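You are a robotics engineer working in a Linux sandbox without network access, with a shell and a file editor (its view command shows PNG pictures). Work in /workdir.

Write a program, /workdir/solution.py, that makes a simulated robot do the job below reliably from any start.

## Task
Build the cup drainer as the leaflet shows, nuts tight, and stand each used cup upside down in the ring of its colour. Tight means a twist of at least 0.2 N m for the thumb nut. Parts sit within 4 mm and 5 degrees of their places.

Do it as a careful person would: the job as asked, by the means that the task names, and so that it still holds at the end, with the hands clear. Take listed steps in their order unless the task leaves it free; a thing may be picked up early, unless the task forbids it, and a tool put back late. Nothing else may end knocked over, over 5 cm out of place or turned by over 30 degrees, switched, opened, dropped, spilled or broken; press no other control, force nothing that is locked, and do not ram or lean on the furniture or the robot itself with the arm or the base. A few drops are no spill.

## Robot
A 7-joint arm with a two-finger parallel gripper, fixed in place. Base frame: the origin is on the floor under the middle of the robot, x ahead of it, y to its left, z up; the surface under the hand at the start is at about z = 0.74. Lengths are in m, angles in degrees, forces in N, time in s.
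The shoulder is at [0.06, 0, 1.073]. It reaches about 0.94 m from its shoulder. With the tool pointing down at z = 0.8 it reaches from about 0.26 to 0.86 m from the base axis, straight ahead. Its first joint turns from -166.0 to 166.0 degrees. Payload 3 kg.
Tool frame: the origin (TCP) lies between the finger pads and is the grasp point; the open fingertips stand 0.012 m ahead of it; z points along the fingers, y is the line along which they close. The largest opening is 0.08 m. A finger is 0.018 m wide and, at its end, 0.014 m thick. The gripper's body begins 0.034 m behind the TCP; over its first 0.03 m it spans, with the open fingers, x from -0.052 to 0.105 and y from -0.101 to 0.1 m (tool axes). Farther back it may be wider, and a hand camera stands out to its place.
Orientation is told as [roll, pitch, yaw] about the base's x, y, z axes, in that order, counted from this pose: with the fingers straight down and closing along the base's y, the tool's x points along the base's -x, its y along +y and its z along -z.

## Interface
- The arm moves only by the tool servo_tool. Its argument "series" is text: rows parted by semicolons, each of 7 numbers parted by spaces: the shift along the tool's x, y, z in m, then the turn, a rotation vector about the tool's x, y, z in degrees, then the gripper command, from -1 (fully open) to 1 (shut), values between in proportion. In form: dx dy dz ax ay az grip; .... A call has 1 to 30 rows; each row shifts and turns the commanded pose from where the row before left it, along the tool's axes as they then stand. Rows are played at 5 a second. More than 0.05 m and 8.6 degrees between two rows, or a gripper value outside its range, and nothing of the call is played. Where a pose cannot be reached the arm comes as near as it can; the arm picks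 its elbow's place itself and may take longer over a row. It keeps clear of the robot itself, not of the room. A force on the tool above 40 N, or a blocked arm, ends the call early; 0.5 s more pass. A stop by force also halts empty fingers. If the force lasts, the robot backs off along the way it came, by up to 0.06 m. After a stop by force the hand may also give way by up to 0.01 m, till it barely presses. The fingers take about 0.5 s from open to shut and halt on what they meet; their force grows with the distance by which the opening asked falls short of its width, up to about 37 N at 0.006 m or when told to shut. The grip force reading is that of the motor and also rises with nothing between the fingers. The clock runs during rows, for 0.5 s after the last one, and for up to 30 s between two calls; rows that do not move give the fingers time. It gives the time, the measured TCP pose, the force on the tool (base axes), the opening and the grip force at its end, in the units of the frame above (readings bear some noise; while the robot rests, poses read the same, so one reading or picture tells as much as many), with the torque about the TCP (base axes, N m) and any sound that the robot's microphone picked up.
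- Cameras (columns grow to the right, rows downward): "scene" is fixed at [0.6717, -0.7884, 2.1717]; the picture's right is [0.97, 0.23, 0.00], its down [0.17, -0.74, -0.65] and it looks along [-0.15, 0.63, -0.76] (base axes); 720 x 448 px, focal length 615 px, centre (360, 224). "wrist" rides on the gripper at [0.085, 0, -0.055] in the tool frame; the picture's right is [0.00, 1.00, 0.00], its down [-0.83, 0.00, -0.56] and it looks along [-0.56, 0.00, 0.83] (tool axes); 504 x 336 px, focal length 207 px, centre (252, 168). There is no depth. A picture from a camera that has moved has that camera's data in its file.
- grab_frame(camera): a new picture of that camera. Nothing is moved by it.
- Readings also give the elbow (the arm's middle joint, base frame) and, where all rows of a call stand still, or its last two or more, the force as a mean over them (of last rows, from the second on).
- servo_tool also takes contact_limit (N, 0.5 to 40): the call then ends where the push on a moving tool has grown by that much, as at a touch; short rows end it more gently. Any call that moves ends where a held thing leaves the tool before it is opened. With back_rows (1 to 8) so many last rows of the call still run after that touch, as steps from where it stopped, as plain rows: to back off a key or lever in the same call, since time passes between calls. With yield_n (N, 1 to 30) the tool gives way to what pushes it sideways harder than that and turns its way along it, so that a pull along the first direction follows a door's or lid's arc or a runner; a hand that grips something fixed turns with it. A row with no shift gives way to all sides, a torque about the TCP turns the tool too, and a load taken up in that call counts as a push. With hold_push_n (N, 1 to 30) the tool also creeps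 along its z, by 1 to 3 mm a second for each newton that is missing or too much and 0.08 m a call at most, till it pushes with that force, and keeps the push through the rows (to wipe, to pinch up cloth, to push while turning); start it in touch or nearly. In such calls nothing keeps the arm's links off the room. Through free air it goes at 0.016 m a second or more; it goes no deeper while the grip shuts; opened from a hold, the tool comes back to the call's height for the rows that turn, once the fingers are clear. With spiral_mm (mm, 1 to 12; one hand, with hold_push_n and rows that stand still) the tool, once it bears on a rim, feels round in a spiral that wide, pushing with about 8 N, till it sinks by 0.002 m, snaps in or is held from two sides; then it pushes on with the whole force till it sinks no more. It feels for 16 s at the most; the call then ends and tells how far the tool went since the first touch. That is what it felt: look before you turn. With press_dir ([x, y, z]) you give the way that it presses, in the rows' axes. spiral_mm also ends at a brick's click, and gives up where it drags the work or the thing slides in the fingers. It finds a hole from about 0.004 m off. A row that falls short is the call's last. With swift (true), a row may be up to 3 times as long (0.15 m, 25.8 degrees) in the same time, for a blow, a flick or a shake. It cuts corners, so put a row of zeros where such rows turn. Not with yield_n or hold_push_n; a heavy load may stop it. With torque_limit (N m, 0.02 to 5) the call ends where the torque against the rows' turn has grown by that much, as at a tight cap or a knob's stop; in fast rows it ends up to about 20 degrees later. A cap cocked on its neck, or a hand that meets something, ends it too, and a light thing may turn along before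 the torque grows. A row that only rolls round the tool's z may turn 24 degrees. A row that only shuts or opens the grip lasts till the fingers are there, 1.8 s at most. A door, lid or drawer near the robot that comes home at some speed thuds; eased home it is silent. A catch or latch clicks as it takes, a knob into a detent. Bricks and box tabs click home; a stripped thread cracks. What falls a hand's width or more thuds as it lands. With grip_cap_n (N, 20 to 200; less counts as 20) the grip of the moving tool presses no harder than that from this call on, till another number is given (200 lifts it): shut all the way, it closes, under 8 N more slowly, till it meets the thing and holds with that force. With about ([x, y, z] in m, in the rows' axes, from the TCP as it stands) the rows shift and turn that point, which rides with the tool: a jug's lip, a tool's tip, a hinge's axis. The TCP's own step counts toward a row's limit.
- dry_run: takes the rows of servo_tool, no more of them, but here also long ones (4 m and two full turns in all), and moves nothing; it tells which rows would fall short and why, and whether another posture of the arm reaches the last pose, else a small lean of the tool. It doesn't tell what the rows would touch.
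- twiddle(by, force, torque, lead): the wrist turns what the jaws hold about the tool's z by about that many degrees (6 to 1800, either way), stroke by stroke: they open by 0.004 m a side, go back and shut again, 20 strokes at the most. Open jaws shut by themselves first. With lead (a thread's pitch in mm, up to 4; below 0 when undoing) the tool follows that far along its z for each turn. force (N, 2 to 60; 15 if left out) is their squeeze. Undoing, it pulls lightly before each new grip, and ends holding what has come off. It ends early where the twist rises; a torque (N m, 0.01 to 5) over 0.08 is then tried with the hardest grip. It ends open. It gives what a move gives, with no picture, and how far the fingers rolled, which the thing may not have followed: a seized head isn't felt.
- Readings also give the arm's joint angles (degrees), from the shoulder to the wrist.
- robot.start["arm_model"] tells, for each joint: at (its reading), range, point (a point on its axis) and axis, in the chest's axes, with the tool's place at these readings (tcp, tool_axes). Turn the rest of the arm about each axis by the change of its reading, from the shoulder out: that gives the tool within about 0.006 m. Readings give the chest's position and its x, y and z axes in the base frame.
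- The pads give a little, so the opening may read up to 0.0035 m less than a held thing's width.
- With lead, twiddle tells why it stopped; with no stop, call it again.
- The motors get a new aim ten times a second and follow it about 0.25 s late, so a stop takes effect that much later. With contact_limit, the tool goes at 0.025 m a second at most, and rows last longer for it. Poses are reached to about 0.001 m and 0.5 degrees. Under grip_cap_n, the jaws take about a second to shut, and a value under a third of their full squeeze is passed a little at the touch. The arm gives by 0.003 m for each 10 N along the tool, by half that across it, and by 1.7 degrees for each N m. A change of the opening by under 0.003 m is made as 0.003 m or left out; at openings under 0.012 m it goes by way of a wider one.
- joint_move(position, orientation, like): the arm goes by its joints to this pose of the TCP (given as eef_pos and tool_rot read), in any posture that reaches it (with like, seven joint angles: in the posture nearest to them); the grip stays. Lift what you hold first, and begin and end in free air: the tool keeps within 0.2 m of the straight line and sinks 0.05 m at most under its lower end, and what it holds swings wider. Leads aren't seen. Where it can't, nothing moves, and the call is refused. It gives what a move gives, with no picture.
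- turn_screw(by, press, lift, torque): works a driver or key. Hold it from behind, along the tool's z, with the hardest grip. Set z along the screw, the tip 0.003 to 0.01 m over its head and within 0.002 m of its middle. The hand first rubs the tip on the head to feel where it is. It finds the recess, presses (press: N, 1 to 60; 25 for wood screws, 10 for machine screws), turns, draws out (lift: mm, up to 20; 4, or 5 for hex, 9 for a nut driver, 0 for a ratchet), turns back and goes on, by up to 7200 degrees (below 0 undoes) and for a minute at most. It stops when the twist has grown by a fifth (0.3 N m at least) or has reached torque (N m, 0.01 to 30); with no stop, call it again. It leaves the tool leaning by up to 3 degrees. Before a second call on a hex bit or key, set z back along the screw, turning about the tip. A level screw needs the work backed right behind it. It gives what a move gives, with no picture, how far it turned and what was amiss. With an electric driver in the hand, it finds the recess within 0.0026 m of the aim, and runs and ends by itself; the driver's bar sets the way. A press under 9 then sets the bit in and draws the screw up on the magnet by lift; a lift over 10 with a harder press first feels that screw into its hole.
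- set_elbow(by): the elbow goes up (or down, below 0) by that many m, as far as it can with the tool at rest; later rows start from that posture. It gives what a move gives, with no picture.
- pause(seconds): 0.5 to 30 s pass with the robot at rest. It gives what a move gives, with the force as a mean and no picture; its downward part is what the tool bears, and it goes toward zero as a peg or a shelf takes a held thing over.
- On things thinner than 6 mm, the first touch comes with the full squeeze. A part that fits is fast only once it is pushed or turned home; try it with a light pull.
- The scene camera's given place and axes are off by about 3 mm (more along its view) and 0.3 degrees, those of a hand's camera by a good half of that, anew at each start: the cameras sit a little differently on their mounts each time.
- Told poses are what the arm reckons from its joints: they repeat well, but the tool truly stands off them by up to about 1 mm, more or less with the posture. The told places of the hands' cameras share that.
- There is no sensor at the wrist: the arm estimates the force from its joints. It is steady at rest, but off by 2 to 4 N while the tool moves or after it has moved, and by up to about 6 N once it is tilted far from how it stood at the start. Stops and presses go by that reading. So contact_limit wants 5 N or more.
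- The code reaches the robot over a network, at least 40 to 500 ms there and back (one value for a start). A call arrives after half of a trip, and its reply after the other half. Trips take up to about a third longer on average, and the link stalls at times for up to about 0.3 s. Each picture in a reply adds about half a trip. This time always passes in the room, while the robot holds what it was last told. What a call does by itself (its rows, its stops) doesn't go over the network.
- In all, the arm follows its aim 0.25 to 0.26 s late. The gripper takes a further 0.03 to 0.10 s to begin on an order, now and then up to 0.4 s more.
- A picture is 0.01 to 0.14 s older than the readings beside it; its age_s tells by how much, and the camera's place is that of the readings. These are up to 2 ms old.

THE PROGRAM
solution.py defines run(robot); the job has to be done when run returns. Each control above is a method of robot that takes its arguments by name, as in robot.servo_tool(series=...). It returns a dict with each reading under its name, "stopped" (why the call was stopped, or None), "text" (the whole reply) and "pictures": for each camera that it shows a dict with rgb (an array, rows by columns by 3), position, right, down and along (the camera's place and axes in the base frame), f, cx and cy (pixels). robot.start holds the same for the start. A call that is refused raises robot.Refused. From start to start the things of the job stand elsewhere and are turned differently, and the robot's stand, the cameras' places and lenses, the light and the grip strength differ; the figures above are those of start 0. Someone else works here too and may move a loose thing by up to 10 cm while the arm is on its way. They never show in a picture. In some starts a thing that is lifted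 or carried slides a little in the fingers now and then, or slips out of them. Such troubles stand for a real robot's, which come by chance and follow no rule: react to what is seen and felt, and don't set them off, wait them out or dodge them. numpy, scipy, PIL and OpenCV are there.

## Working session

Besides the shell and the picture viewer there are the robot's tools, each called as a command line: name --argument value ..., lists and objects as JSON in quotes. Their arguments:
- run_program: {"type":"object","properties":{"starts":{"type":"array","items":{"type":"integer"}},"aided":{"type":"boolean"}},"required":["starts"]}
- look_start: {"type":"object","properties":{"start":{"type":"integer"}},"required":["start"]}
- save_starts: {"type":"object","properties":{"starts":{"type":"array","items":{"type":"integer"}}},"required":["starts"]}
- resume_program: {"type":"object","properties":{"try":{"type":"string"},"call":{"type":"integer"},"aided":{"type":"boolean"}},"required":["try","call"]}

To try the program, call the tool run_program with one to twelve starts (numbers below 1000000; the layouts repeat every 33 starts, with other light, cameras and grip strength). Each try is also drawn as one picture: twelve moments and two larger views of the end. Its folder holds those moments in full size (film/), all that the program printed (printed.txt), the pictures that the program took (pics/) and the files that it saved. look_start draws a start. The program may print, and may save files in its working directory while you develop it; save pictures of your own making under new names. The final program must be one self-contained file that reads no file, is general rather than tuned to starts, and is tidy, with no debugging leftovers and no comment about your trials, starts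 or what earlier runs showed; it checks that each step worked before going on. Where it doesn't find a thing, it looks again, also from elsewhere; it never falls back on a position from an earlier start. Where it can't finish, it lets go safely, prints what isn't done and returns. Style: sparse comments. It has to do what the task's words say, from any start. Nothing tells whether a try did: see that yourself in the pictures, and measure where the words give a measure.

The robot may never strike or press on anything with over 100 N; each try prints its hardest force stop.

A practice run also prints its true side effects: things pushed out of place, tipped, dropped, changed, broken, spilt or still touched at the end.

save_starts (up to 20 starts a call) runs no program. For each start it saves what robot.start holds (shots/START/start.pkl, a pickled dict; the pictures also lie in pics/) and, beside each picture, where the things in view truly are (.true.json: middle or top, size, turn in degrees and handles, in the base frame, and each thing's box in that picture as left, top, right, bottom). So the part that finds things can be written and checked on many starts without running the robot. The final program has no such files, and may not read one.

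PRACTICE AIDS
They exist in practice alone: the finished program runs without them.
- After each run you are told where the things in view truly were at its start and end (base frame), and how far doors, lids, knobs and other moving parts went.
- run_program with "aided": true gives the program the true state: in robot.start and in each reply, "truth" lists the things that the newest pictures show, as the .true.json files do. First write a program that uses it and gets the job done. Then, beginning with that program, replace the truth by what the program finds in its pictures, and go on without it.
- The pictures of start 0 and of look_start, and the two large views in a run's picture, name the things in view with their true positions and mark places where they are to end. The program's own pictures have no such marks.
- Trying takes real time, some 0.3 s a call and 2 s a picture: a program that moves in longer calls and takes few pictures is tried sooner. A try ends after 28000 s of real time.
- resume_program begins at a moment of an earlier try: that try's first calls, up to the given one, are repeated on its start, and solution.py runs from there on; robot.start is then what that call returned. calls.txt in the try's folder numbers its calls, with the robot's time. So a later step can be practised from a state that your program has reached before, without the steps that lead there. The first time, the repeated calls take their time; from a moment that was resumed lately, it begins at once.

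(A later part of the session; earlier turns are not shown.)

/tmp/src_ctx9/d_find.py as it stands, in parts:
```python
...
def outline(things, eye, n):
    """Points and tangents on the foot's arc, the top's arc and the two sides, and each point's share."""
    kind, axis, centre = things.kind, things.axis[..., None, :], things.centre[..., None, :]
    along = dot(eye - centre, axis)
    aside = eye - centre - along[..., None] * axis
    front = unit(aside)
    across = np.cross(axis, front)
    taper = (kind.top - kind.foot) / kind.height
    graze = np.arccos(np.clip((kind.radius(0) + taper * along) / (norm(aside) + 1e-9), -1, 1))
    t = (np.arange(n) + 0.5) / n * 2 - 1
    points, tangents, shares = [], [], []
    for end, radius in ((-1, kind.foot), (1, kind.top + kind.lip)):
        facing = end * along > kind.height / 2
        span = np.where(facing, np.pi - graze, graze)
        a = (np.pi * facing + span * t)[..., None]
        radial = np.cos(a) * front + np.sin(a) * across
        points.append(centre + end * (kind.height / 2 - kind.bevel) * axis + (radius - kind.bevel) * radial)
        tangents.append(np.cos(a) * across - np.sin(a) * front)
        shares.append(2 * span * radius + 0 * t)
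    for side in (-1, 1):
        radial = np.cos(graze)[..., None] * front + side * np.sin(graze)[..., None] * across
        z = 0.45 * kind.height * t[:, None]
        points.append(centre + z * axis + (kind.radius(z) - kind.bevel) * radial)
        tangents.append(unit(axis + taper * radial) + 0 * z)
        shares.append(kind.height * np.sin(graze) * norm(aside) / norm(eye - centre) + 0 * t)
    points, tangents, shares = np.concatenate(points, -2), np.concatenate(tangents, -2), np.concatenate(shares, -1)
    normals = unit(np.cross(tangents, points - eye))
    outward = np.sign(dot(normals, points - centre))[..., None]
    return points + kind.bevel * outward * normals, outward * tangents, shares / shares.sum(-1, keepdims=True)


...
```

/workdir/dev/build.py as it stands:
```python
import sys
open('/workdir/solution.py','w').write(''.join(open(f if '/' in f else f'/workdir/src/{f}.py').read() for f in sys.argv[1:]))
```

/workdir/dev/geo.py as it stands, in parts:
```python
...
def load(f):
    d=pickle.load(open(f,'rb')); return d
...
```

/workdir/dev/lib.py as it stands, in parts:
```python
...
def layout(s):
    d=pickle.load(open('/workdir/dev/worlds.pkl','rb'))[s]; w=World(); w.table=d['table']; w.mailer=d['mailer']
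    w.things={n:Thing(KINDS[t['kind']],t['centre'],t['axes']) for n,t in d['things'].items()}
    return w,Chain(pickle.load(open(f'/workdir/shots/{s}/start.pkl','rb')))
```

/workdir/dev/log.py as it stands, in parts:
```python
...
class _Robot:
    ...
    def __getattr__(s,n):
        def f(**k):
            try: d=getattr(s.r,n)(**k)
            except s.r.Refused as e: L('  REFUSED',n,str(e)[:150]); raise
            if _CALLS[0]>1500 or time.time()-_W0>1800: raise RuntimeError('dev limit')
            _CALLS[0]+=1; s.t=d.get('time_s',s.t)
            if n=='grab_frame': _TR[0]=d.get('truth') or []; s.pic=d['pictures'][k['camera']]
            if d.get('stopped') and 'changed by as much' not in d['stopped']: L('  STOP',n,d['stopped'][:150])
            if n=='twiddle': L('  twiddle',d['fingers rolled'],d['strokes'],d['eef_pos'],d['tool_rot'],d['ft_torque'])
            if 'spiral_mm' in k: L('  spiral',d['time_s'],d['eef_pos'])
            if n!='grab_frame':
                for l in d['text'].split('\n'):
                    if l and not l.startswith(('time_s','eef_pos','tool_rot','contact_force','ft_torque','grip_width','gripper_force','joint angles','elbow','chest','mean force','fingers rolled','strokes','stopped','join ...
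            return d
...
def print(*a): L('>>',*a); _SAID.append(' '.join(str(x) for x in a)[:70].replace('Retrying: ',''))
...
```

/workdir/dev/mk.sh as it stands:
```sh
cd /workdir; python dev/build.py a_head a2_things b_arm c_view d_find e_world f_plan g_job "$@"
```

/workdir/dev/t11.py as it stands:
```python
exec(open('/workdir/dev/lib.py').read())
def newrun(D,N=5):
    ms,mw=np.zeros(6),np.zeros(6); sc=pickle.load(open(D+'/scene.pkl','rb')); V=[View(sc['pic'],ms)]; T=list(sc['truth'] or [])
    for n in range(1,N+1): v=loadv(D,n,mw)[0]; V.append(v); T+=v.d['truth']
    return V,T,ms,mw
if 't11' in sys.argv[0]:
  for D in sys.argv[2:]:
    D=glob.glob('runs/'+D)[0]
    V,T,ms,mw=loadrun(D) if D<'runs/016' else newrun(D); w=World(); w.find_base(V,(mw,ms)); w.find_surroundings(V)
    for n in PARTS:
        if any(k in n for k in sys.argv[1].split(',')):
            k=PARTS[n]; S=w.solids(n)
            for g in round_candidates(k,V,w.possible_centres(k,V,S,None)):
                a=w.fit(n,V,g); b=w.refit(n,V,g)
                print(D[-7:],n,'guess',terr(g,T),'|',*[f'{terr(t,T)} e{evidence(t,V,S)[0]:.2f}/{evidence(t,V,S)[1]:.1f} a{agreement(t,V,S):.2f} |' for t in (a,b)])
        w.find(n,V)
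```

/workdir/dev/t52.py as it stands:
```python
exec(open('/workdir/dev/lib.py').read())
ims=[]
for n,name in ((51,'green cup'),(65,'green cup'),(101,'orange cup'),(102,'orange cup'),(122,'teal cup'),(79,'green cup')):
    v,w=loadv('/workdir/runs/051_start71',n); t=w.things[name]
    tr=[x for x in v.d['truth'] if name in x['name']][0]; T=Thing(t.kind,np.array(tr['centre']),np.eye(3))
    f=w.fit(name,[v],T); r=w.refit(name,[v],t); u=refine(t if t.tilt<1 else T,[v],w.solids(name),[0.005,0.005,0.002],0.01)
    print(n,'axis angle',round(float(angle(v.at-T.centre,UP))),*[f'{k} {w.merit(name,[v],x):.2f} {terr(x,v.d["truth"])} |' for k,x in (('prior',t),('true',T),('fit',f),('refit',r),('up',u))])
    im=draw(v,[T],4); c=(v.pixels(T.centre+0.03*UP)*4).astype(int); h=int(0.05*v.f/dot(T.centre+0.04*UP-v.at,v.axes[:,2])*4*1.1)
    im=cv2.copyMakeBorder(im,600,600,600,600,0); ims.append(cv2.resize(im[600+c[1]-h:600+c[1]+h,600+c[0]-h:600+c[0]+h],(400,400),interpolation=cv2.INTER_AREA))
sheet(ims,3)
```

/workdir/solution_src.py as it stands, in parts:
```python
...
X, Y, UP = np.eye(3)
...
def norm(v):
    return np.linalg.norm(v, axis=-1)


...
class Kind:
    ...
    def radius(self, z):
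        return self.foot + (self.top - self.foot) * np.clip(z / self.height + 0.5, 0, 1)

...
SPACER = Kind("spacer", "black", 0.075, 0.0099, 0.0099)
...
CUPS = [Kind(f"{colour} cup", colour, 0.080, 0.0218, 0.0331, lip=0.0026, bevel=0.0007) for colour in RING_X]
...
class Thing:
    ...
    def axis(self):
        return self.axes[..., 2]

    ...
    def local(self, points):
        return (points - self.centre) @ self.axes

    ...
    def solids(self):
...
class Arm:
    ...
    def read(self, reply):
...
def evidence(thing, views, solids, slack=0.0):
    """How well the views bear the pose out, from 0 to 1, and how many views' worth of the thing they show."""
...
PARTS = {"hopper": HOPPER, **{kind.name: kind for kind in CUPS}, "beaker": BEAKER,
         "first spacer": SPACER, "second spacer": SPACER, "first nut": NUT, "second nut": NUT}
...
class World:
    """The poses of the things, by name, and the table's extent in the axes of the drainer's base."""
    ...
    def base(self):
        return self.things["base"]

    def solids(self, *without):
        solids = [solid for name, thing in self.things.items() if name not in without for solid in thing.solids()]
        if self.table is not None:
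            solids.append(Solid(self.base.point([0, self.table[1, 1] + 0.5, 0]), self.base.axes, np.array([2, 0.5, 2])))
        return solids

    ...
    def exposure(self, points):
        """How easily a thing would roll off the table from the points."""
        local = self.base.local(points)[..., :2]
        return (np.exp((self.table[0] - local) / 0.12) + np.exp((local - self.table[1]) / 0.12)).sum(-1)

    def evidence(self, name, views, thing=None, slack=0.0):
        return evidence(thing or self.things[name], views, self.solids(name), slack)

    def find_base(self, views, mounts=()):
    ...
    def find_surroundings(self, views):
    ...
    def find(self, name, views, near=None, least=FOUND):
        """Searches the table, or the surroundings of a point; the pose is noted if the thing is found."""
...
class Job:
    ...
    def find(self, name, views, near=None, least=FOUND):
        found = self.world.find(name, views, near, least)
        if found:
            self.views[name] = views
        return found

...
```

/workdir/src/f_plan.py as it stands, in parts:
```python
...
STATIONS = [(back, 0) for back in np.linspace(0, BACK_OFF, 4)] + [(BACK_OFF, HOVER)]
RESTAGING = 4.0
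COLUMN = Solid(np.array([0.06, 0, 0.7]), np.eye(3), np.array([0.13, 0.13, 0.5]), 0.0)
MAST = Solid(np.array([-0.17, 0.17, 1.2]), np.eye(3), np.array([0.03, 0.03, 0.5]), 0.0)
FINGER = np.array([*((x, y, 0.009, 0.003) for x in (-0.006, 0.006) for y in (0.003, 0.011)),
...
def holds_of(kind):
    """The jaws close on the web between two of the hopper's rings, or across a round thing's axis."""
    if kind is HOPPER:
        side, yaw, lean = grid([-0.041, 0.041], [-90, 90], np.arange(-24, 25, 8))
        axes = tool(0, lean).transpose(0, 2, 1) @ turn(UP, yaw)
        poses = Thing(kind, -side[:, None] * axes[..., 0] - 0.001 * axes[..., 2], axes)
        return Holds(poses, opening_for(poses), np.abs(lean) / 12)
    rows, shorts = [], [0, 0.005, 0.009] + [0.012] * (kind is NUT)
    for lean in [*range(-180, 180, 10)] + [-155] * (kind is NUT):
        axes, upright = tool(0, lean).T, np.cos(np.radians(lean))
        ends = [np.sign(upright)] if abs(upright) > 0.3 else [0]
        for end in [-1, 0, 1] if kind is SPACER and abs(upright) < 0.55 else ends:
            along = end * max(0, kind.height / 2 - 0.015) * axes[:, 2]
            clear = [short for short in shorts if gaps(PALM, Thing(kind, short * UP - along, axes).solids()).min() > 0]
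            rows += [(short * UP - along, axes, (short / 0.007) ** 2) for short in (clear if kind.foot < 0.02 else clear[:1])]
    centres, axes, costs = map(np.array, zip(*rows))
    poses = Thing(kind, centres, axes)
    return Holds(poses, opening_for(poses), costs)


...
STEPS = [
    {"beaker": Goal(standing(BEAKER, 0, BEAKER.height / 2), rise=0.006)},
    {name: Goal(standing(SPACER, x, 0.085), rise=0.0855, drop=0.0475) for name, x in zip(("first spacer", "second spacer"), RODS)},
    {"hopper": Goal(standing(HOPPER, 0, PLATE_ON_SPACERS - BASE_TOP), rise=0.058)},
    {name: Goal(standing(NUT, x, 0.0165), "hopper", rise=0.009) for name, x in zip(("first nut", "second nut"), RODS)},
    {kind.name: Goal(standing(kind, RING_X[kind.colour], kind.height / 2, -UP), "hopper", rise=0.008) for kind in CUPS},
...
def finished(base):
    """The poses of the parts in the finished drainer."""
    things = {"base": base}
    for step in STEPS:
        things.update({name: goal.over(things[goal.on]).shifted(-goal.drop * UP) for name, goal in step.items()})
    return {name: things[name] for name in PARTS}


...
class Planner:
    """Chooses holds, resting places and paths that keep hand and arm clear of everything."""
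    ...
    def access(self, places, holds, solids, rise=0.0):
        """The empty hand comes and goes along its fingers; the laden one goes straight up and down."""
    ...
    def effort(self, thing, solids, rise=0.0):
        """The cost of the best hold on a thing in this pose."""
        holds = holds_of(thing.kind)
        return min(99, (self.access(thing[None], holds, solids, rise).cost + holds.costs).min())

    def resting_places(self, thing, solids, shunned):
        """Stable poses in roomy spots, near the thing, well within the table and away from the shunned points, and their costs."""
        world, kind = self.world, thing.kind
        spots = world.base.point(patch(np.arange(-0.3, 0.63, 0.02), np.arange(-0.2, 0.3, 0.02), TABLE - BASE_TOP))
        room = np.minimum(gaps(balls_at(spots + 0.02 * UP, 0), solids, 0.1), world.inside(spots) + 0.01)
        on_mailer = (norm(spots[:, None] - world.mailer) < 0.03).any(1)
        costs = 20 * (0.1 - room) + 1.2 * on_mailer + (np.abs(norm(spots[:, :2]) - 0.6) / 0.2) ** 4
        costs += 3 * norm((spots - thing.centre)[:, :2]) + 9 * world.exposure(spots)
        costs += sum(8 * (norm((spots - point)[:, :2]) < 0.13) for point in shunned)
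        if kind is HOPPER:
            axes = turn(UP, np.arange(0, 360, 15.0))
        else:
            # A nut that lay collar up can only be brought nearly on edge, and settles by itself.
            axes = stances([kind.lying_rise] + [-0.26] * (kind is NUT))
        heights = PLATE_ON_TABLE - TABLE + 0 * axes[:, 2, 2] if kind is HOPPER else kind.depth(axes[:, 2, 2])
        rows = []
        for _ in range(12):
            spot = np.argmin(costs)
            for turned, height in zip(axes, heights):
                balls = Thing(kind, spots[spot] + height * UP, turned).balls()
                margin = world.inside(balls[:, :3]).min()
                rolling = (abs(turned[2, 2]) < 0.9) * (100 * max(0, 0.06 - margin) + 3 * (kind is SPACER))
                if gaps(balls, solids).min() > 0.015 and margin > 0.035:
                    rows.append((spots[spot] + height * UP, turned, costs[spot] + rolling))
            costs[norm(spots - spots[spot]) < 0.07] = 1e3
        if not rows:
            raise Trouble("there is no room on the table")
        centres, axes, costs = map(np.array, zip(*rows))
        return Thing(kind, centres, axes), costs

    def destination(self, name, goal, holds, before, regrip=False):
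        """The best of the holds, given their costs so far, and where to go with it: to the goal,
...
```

View /workdir/view/a.png

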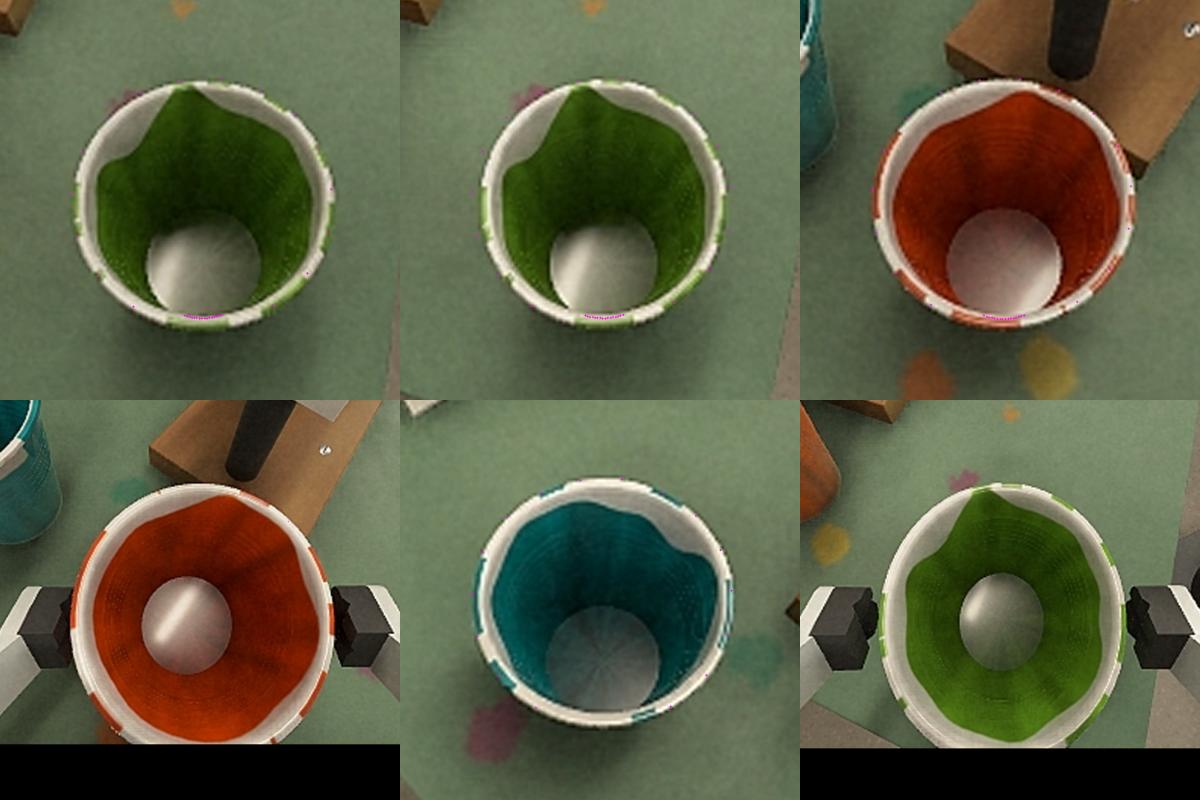

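```bash
cd /workdir; python - <<'E'
def sub(f,a,b):
    s=open(f).read(); assert s.count(a)==1,(f,a,s.count(a)); open(f,'w').write(s.replace(a,b))
f='src/d_find.py'
sub(f,'''    graze = np.arccos(np.clip((kind.radius(0) + taper * along) / (norm(aside) + 1e-9), -1, 1))
''','''    overhang = kind.lip * np.maximum(0, along / kind.height + 0.5)
    graze, bare = (np.arccos(np.clip((kind.radius(0) + taper * along + more) / (norm(aside) + 1e-9), -1, 1)) for more in (0, overhang))
''')
sub(f,"span = np.where(facing, np.pi - graze, graze)","span = np.where(facing, np.pi - bare, bare)")
sub(f,"shares.append(kind.height * np.sin(graze) *","shares.append(kind.height * np.sin(bare) *")
f='src/f_plan.py'
sub(f,'''            rows += [(short * UP - along, axes, (short / 0.007) ** 2) for short in (clear if kind.foot < 0.02 else clear[:1])]
''','''            rows += [(short * UP - along, axes, (short / 0.007) ** 2 + 3 * (kind in CUPS and short > 0.005))
                     for short in (clear if kind.foot < 0.02 else clear[:1])]
''')
sub(f,"for _ in range(12):\n            spot","for _ in range(12 + int(12 * self.variety)):\n            spot")
sub(f,"9 * world.exposure(spots)","EXPO * world.exposure(spots)")
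sub(f,"RESTAGING = 4.0\n","RESTAGING = 4.0\nEXPO = 5\n")
E
python dev/t52.py
cat > dev/t53.py <<'E'
exec(open('/workdir/dev/lib.py').read())
EXPO=float(sys.argv[1])
W=pickle.load(open('/workdir/dev/worlds.pkl','rb'))
for s in (map(int,sys.argv[2:]) if sys.argv[2:] else sorted(W)):
    w,ch=layout(s); pl=Planner(ch,w); F=finished(w.base); out=[]
    for n in PARTS:
        if 'cup' not in n: w.things[n]=F[n]
    left=[k.name for k in CUPS if k.name in w.things]
    while left:
        n=min(left,key=lambda n:pl.effort(w.things[n],w.solids(n))); left.remove(n); H=holds_of(PARTS[n])
        lean=np.degrees(np.arctan2(-H.poses.axis[:,0],-H.poses.axis[:,2])).round()
        a=pl.access(w.things[n][None],H,w.solids(n))[0]
        try:
            h,g=pl.destination(n,STEPS[4][n],H,a.cost+H.costs); out.append(f'{lean[h]:.0f}@{g.pose.centre[0]:.2f},{g.pose.centre[1]:.2f}'.replace('0.','.'))
        except Trouble as e: out.append('NOWAY')
        w.things[n]=F[n]
    print(s,' '.join(out),flush=True)
E
(python dev/t53.py 5 > /tmp/e5.txt 2>&1 &); python dev/t53.py 8 > /tmp/e8.txt 2>&1; sleep 10; paste /tmp/e5.txt /tmp/e8.txt | column -t -s$'\t'
```

```text
51 axis angle 17 prior 0.74 [-1 1 1] | true 0.69 [0 0 0] | fit 0.74 [-1 0 0] | refit 0.74 [-1 1 0] | up 0.77 [-1 0 0] |
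65 axis angle 17 prior 0.44 [-1 0 1] | true 0.48 [0 0 0] | fit 0.53 [0 0 0] | refit 0.66 [ 2 0 -4] 5/0 | up 0.53 [0 1 0] |
101 axis angle 17 prior 0.66 [-1 0 1] | true 0.67 [0 0 0] | fit 0.71 [ 0 -1 0] | refit 0.70 [-1 0 1] | up 0.70 [-1 0 1] |
102 axis angle 8 prior 0.64 [ 0 -4 -1] 7/0 | true 0.52 [0 0 0] | fit 0.50 [ 0 0 -1] | refit 0.54 [ 0 -4 -1] 8/0 | up 0.60 [ 0 -1 -1] |
122 axis angle 16 prior 0.72 [0 1 0] | true 0.76 [0 0 0] | fit 0.75 [0 0 0] | refit 0.74 [-1 0 0] | up 0.75 [0 0 0] |
79 axis angle 5 prior 0.35 [0 0 1] | true 0.32 [0 0 0] | fit 0.48 [-1 -1 0] | refit 0.55 [ -5 -13 -1] 24/0 | up 0.51 [ 0 1 -1] |bash: column: command not found
```

```bash
paste /tmp/e5.txt /tmp/e8.txt
```

```text
0 50@.34,-.00 40@.34,-.00 -50@-.22,.10	0 40@.32,-.04 40@.32,-.04 40@.32,-.04
1 40@.36,.04 40@.36,.04 20@.36,.04	1 40@.36,.06 40@.36,.06 20@.36,.06
2 40@.36,.04 40@.42,-.00 30@.42,-.00	2 40@.40,-.00 40@.40,-.00 30@.40,-.00
3 40@.42,-.02 40@.42,-.04 40@.42,-.04	3 40@.40,-.00 40@.42,-.02 40@.42,-.02
4 30@.34,.02 30@.34,.02 10@.34,.02	4 30@.34,.02 30@.34,.02 10@.34,.02
5 40@.32,-.12 40@.42,-.06 40@.42,-.06	5 40@.42,-.06 40@.42,-.06 40@.42,-.06
6 30@.32,-.14 30@.16,-.14 50@.36,.02	6 50@.36,.02 -60@.36,.02 50@.36,.02
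7 40@.42,-.04 40@.42,-.04 40@.42,-.04	7 40@.36,.02 40@.42,-.02 30@.36,.02
8 40@.32,-.02 40@.32,-.02 30@.32,-.02	8 40@.32,-.02 40@.32,-.02 30@.32,-.02
9 30@.34,-.08 40@-.20,.14 40@-.22,.12	9 30@.34,.10 50@.34,.10 40@.34,.10
10 30@.34,-.10 40@.36,.06 40@.36,.08	10 40@.36,.08 40@.36,.08 40@.36,.08
11 40@.22,-.14 40@.22,-.14 40@.30,-.12	11 40@.30,-.04 -60@.36,.02 30@.30,-.04
12 40@.36,.02 40@.36,.04 30@.36,.04	12 40@.36,.04 40@.36,.04 30@.36,.04
13 40@.34,-.10 40@.40,-.04 10@.36,.02	13 40@.40,-.04 40@.40,-.04 10@.36,.02
14 30@.52,-.04 40@.36,.06 NOWAY	14 30@.56,.02 40@.36,.08 NOWAY
15 40@.38,.06 40@.38,.06 10@.38,.06	15 40@.38,.06 40@.38,.08 10@.38,.08
16 30@.32,-.14 -60@.36,.02 NOWAY	16 -60@.36,.02 -60@.36,.02 NOWAY
17 30@.36,.02 30@.36,.02 NOWAY	17 30@.36,.02 30@.36,.02 NOWAY
18 30@.16,-.14 -60@.36,.02 -0@.36,.02	18 -60@.36,.02 -60@.36,.02 -0@.36,.02
19 40@.32,-.14 30@.34,.02 NOWAY	19 30@.34,.02 -60@.34,.02 NOWAY
20 30@.22,-.12 40@.22,-.12 NOWAY	20 50@.32,-.08 40@.26,-.12 NOWAY
21 40@.16,-.14 30@-.22,.10 10@.16,-.14	21 NOWAY NOWAY NOWAY
22 30@.34,-.14 30@.32,-.02 -0@.32,-.02	22 -60@.32,-.02 30@.32,-.02 -0@.32,-.02
23 40@.36,.06 40@.36,.04 -0@.36,.06	23 40@.36,.06 40@.36,.06 -0@.36,.06
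24 40@.32,-.14 30@.34,.02 30@.12,-.14	24 -60@.34,.02 -60@.34,.02 -60@.34,.02
25 30@.16,-.14 50@.34,.02 50@.34,.02	25 40@.34,.02 50@.34,.02 50@.34,.04
26 30@.02,-.14 30@-.16,-.14 40@-.22,.12	26 NOWAY NOWAY 40@-.20,.12
27 40@.36,.06 40@.36,.06 NOWAY	27 40@.36,.08 40@.36,.08 NOWAY
28 40@.36,-.08 40@.36,-.08 -0@.36,-.08	28 40@.36,-.08 40@.36,-.08 -0@.32,-.00
29 30@.36,.02 40@.32,.08 50@.36,.02	29 50@.36,.02 40@.32,.08 50@.36,.02
	30 40@.36,.10 40@.36,.10 40@.36,.10
	31 30@.34,.02 -60@.34,.02 -60@.34,.02
	32 40@.36,-.06 40@.36,-.06 NOWAY
```

```bash
cd /workdir; for d in runs/0[3-9]*; do [ -f $d/log.txt ] && [ ${d:5:3} -ge 35 ] && awk -v D=$d '/FETCH/{n=$6" "$7; on=0} /take \[.*lean-?[56]0\.0/{ if (n ~ /cup/) {on=1; printf "\n%s %s %s ", substr(D,6), n, $(NF>0?0:0)~/lean-/?"-":"+"; match($0,/lean\S+/); printf "%s", substr($0,RSTART,RLENGTH)} } on&&/^  jaws/{printf " j%s/%s/%s",$2,$3,$4} on&&/left the tool/{printf " LEFT"} on&&/crack/{printf " CRACK"} on&&/^  hold/{match($0,/w \S+ \S+/); printf " h%s", substr($0,RSTART+2,RLENGTH-2)}' $d/log.txt; done; echo
```

```text
035_start0 teal cup - lean-60.0 j60.0/0.0655/13.1 h0.0644 17.3 h0.0644 16.5
035_start3 green cup + lean50.0 j60.7/0.0648/15.7 h0.0642 17.7 h0.0639 17.3
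035_start3 orange cup - lean-60.0 j60.2/0.0609/3.2 j58.6/0.0648/20.1 h0.0612 16.7 LEFT LEFT
035_start4 green cup - lean-60.0 j60.2/0.0644/18.3 h0.0634 14.0 h0.0634 13.9
035_start4 teal cup - lean-60.0 j60.0/0.0608/3.3 j58.4/0.0612/11.1 h0.0612 10.9 h0.0598 7.3
035_start5 orange cup - lean-60.0 j60.5/0.0643/17.9 h0.0643 17.3 h0.0643 17.7
035_start5 teal cup - lean-60.0 j60.5/0.065/16.9 h0.0638 16.5 h0.0638 16.6
041_start11 orange cup + lean50.0 j60.7/0.064/14.6 h0.0642 14.6 h0.0642 15.0
041_start11 green cup + lean50.0 j60.8/0.0638/11.6 h0.0638 11.2 h0.0638 11.7
041_start12 orange cup + lean50.0 j60.7/0.0661/17.4 h0.0638 18.0 h0.0635 16.8
041_start12 teal cup + lean50.0 j60.7/0.0658/18.4 h0.0635 15.9 h0.0635 15.3
042_start24 teal cup - lean-50.0 j60.5/0.0653/16.4 h0.0642 17.1 h0.0629 16.9
042_start26 orange cup + lean50.0 j60.9/0.0655/11.6 h0.0635 15.6 h0.0635 15.7
043_start25 orange cup + lean50.0 j60.6/0.0654/12.0 h0.0655 12.0 LEFT LEFT
043_start25 teal cup + lean50.0 j60.7/0.0657/12.4 h0.0657 12.2 h0.0654 11.8
043_start29 teal cup + lean50.0 j60.8/0.0644/11.3 h0.0644 11.8 h0.0644 11.5
043_start29 green cup + lean50.0 j60.5/0.0625/7.9 h0.0625 7.6 LEFT LEFT h0.0588 16.7 h0.0588 17.2
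043_start29 orange cup + lean50.0 j60.8/0.0648/11.4 h0.0644 10.9 h0.0644 11.1
050_start37 green cup + lean50.0 j60.6/0.0656/17.2 h0.0646 15.5 h0.0643 13.7
050_start37 teal cup - lean-50.0 j60.8/0.065/16.6 h0.0646 15.3 h0.0646 14.5
050_start59 orange cup - lean-60.0 j60.1/0.0647/18.0 h0.0632 16.3 h0.0632 16.0
050_start59 teal cup - lean-60.0 j60.2/0.0651/18.9 h0.0632 17.2 h0.0632 15.4
051_start49 teal cup - lean-60.0 j60.3/0.064/16.3 h0.0629 16.0 h0.0629 16.1
051_start66 orange cup + lean50.0 j60.6/0.0654/16.4 h0.065 14.2 h0.0651 14.8
051_start66 green cup + lean50.0 j60.6/0.0646/13.8 h0.0646 13.5 h0.0646 12.9
051_start66 teal cup - lean-50.0 j60.6/0.0655/15.5 h0.0655 15.5 h0.0655 15.9
051_start69 teal cup - lean-50.0 j60.6/0.0658/14.8 h0.0655 16.6 h0.064 17.0
051_start69 orange cup - lean-50.0 j60.5/0.0651/15.0 h0.0644 15.5 LEFT LEFT
051_start71 green cup - lean-60.0 j60.3/0.0612/4.2 j58.7/0.0595/9.8 LEFT
051_start71 green cup - lean-60.0 j60.5/0.0612/4.9 j58.9/0.0597/9.9 LEFT CRACK
051_start71 green cup - lean-60.0
051_start71 orange cup - lean-60.0 j60.2/0.0628/14.0 h0.0625 14.1 h0.0625 12.9
051_start71 teal cup - lean-60.0 j60.1/0.0645/16.6 h0.063 16.8 h0.063 16.9
051_start73 orange cup + lean50.0 j60.5/0.0655/15.2 h0.0655 15.6 h0.0655 14.9
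051_start73 teal cup - lean-50.0 j60.6/0.065/17.2 h0.0637 13.5 h0.0637 13.0
051_start79 green cup + lean50.0 j60.6/0.0645/15.3 h0.0643 14.0 h0.0643 14.2
051_start79 orange cup - lean-60.0 j60.5/0.0619/4.9 j58.9/0.0664/18.6 h0.0649 18.7 h0.0647 16.7
```

```bash
cd /workdir; python - <<'E'
def sub(f,a,b):
    s=open(f).read(); assert s.count(a)==1,(f,a,s.count(a)); open(f,'w').write(s.replace(a,b))
f='src/f_plan.py'
sub(f,"ends = [np.sign(upright)] if abs(upright) > 0.3 else [0]","ends = [0] if -0.3 < upright < (0.55 if kind in CUPS else 0.3) else [np.sign(upright)]")
sub(f,"12 + int(12 * self.variety)","16 + int(12 * self.variety)")
E
python - <<'E'
exec(open('/workdir/dev/lib.py').read())
H=holds_of(CUPS[0]); lean=np.degrees(np.arctan2(-H.poses.axis[:,0],-H.poses.axis[:,2])).round()
print(list(zip(lean.astype(int).tolist(),H.costs.round(1).tolist())))
E
(python dev/t53.py 6 $(seq 0 16) > /tmp/e5.txt 2>&1 &); python dev/t53.py 6 $(seq 17 32) > /tmp/e8.txt 2>&1; sleep 25; paste /tmp/e5.txt /tmp/e8.txt
```

```text
[(-180, 0.0), (-170, 0.0), (-160, 0.0), (-150, 0.0), (-140, 0.0), (-130, 0.0), (-120, 0.0), (-110, 0.0), (-100, 0.0), (-90, 0.0), (-80, 0.5), (-50, 4.7), (-40, 0.5), (-30, 0.0), (-20, 0.0), (-10, 0.0), (0, 0.0), (10, 0.0), (20, 0.0), (30, 0.0), (40, 0.5), (50, 4.7), (80, 0.5), (90, 0.0), (100, 0.0), (110, 0.0), (120, 0.0), (130, 0.0), (140, 0.0), (150, 0.0), (160, 0.0), (170, 0.0)]
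0 40@.32,-.04 40@.34,-.00 30@.34,-.00	17 30@.36,.02 30@.36,.02 NOWAY
1 40@.36,.04 40@.36,.06 20@.36,.06	18 30@.32,-.14 40@.32,-.14 -0@.36,.02
2 40@.36,.04 40@.42,-.00 30@.40,-.00	19 40@.32,-.14 30@.32,-.14 NOWAY
3 40@.42,-.02 40@.40,-.10 40@.40,-.10	20 30@.22,-.12 40@.22,-.12 NOWAY
4 30@.34,.02 30@.34,.02 10@.34,.02	21 30@.18,-.12 30@.14,-.12 10@.10,-.12
5 30@.20,-.14 40@.42,-.06 40@.42,-.06	22 30@.34,-.14 30@.34,-.14 -0@.32,-.02
6 30@.18,-.12 30@.30,-.10 40@.30,-.10	23 40@.36,.06 40@.36,.06 -0@.36,.06
7 40@.42,-.04 40@.42,-.04 40@.42,-.04	24 30@.20,-.14 40@.30,-.12 30@.30,-.12
8 40@.32,-.02 40@.32,-.02 30@.38,.12	25 40@.34,.02 50@.34,.02 50@.34,.02
9 30@.46,-.06 40@.46,-.06 40@.46,-.06	26 30@.12,-.12 40@.30,-.14 40@-.22,.12
10 30@.34,-.10 40@.36,.08 40@.36,.08	27 40@.36,.06 40@.36,.08 NOWAY
11 40@.30,-.12 40@.20,-.12 -50@.30,-.10	28 40@.36,-.08 40@.36,-.08 -0@.36,-.08
12 40@.36,.04 40@.36,.04 30@.36,.04	29 50@.36,.02 40@.32,.08 50@.36,.02
13 40@.40,-.04 40@.40,-.04 20@.46,-.08	30 40@.36,.10 40@.36,.08 40@.36,.10
14 30@.56,.02 40@.36,.08 NOWAY	31 40@.30,-.12 30@.20,-.14 40@.30,-.12
15 40@.38,.06 40@.38,.06 10@.38,.06	32 40@.36,-.06 40@.36,-.06 NOWAY
16 40@.30,-.10 40@.30,-.10 NOWAY	
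```

```bash
cd /workdir; sed -i 's/EXPO \* world.exposure/6 * world.exposure/; /^EXPO = 5$/d' src/f_plan.py; sed -i 's/_W0>1800/_W0>3000/' dev/log.py; cat dev/t4.py; time python dev/t4.py '051_start[67]*' 2>&1 | cut -c1-260
```

```text
exec(open('/workdir/dev/t11.py').read())
for D in sum([sorted(glob.glob('runs/'+a)) for a in sys.argv[1:]],[]):
    if D.endswith('015_start14'): continue
    V,T,ms,mw=loadrun(D) if D<'runs/016' else newrun(D); t0=time.time(); w=World()
    assert w.find_base(V,(mw,ms)); w.find_surroundings(V); out=D[5:].replace('start','')
    for n in PARTS:
        if w.find(n,V): e=terr(w.things[n],T); out+=f"|{PARTS[n].name[:2]} {w.merit(n,V,w.things[n]):.2f}"+(e if max(abs(int(x)) for x in e.split(']')[0][1:].split())>2 or '/' in e else '')
        else: out+=f'|{n} NONE'
    second=[]
    for k in (BEAKER,SPACER,NUT,*CUPS):
        PARTS['x']=k; ok=w.find('x',V,least=0.3); second.append(w.merit('x',V,w.things['x']) if ok else 0); w.things.pop('x',0); del PARTS['x']
    print(out,'false',np.round(second,2),round(time.time()-t0),flush=True)
051_66|ho 0.83|or 0.75|te 0.73|gr 0.77|be 0.87|sp 0.93|sp 0.87|nu 0.92|nu 0.95 false [0 0 0 0 0 0] 37
051_68|ho 0.77|or 0.70|te 0.71|gr 0.70|be 0.86|sp 0.88|sp 0.85|nu 0.93|nu 0.92 false [0.   0.7  0.46 0.   0.35 0.  ] 37
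051_69|ho 0.83|or 0.70|te 0.75|gr 0.75|be 0.82|sp 0.75|sp 0.71|nu 0.87|nu 0.70 false [0.   0.63 0.34 0.   0.   0.  ] 40
051_71|ho 0.88|or 0.72|te 0.80|gr 0.76|be 0.75|sp 0.94|sp 0.93|nu 0.78|nu 0.90 false [0.   0.76 0.56 0.   0.   0.  ] 36
051_73|ho 0.83|or 0.69|te 0.72|gr 0.73[ 0 -4 3]|be 0.86|sp 0.91|sp 0.92|nu 0.93|nu 0.89 false [0.32 0.52 0.48 0.   0.   0.  ] 41
051_79|ho 0.81|or 0.70|te 0.73|gr 0.75|be 0.79|sp 0.85|sp 0.76|nu 0.95|nu 0.72 false [0.31 0.   0.48 0.   0.   0.  ] 39
real	3m52.440s
user	4m17.253s
sys	0m1.936s
```

```bash
cd /workdir; sh dev/mk.sh dev/log.py; cat > dev/t54.py <<'E'
exec(open('/workdir/dev/t11.py').read())
for D in ('runs/051_start71','runs/051_start68'):
    V,T,ms,mw=newrun(D); w=World(); w.find_base(V,(mw,ms)); w.find_surroundings(V)
    for n in PARTS: w.find(n,V)
    PARTS['x']=SPACER; w.find('x',V,least=0.3); t=w.things['x']; del PARTS['x']
    print(D,w.base.local(t.centre),t.tilt,w.evidence('x',V),[ (n,w.base.local(w.things[n].centre).round(3)) for n in w.things if 'spacer' in n or 'nut' in n or 'peg' in n])
E
python dev/t54.py
```

```text
runs/051_start71 [-0.1269  0.2657  0.1147] 51.46943369238657 (np.float64(0.8441983197067199), np.float64(1.281642323223478)) [('peg board', array([ 0.218,  0.035, -0.02 ])), ('first spacer', array([-0.065,  0.078,  0.018])), ('second spacer', array([0.054, 0.123, 0.018])), ('first nut', array([ 0.216, -0.044, -0.   ])), ('second nut', array([-0.136, -0.182, -0.009]))]
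runs/051_start68 [0.3258 0.3903 0.1044] 5.0263671325875485 (np.float64(0.7779560275961599), np.float64(0.9224464014371896)) [('peg board', array([ 0.225,  0.036, -0.02 ])), ('first spacer', array([-0.025,  0.089,  0.017])), ('second spacer', array([0.239, 0.198, 0.017])), ('first nut', array([ 0.335,  0.113, -0.012])), ('second nut', array([ 0.103,  0.128, -0.011]))]
```

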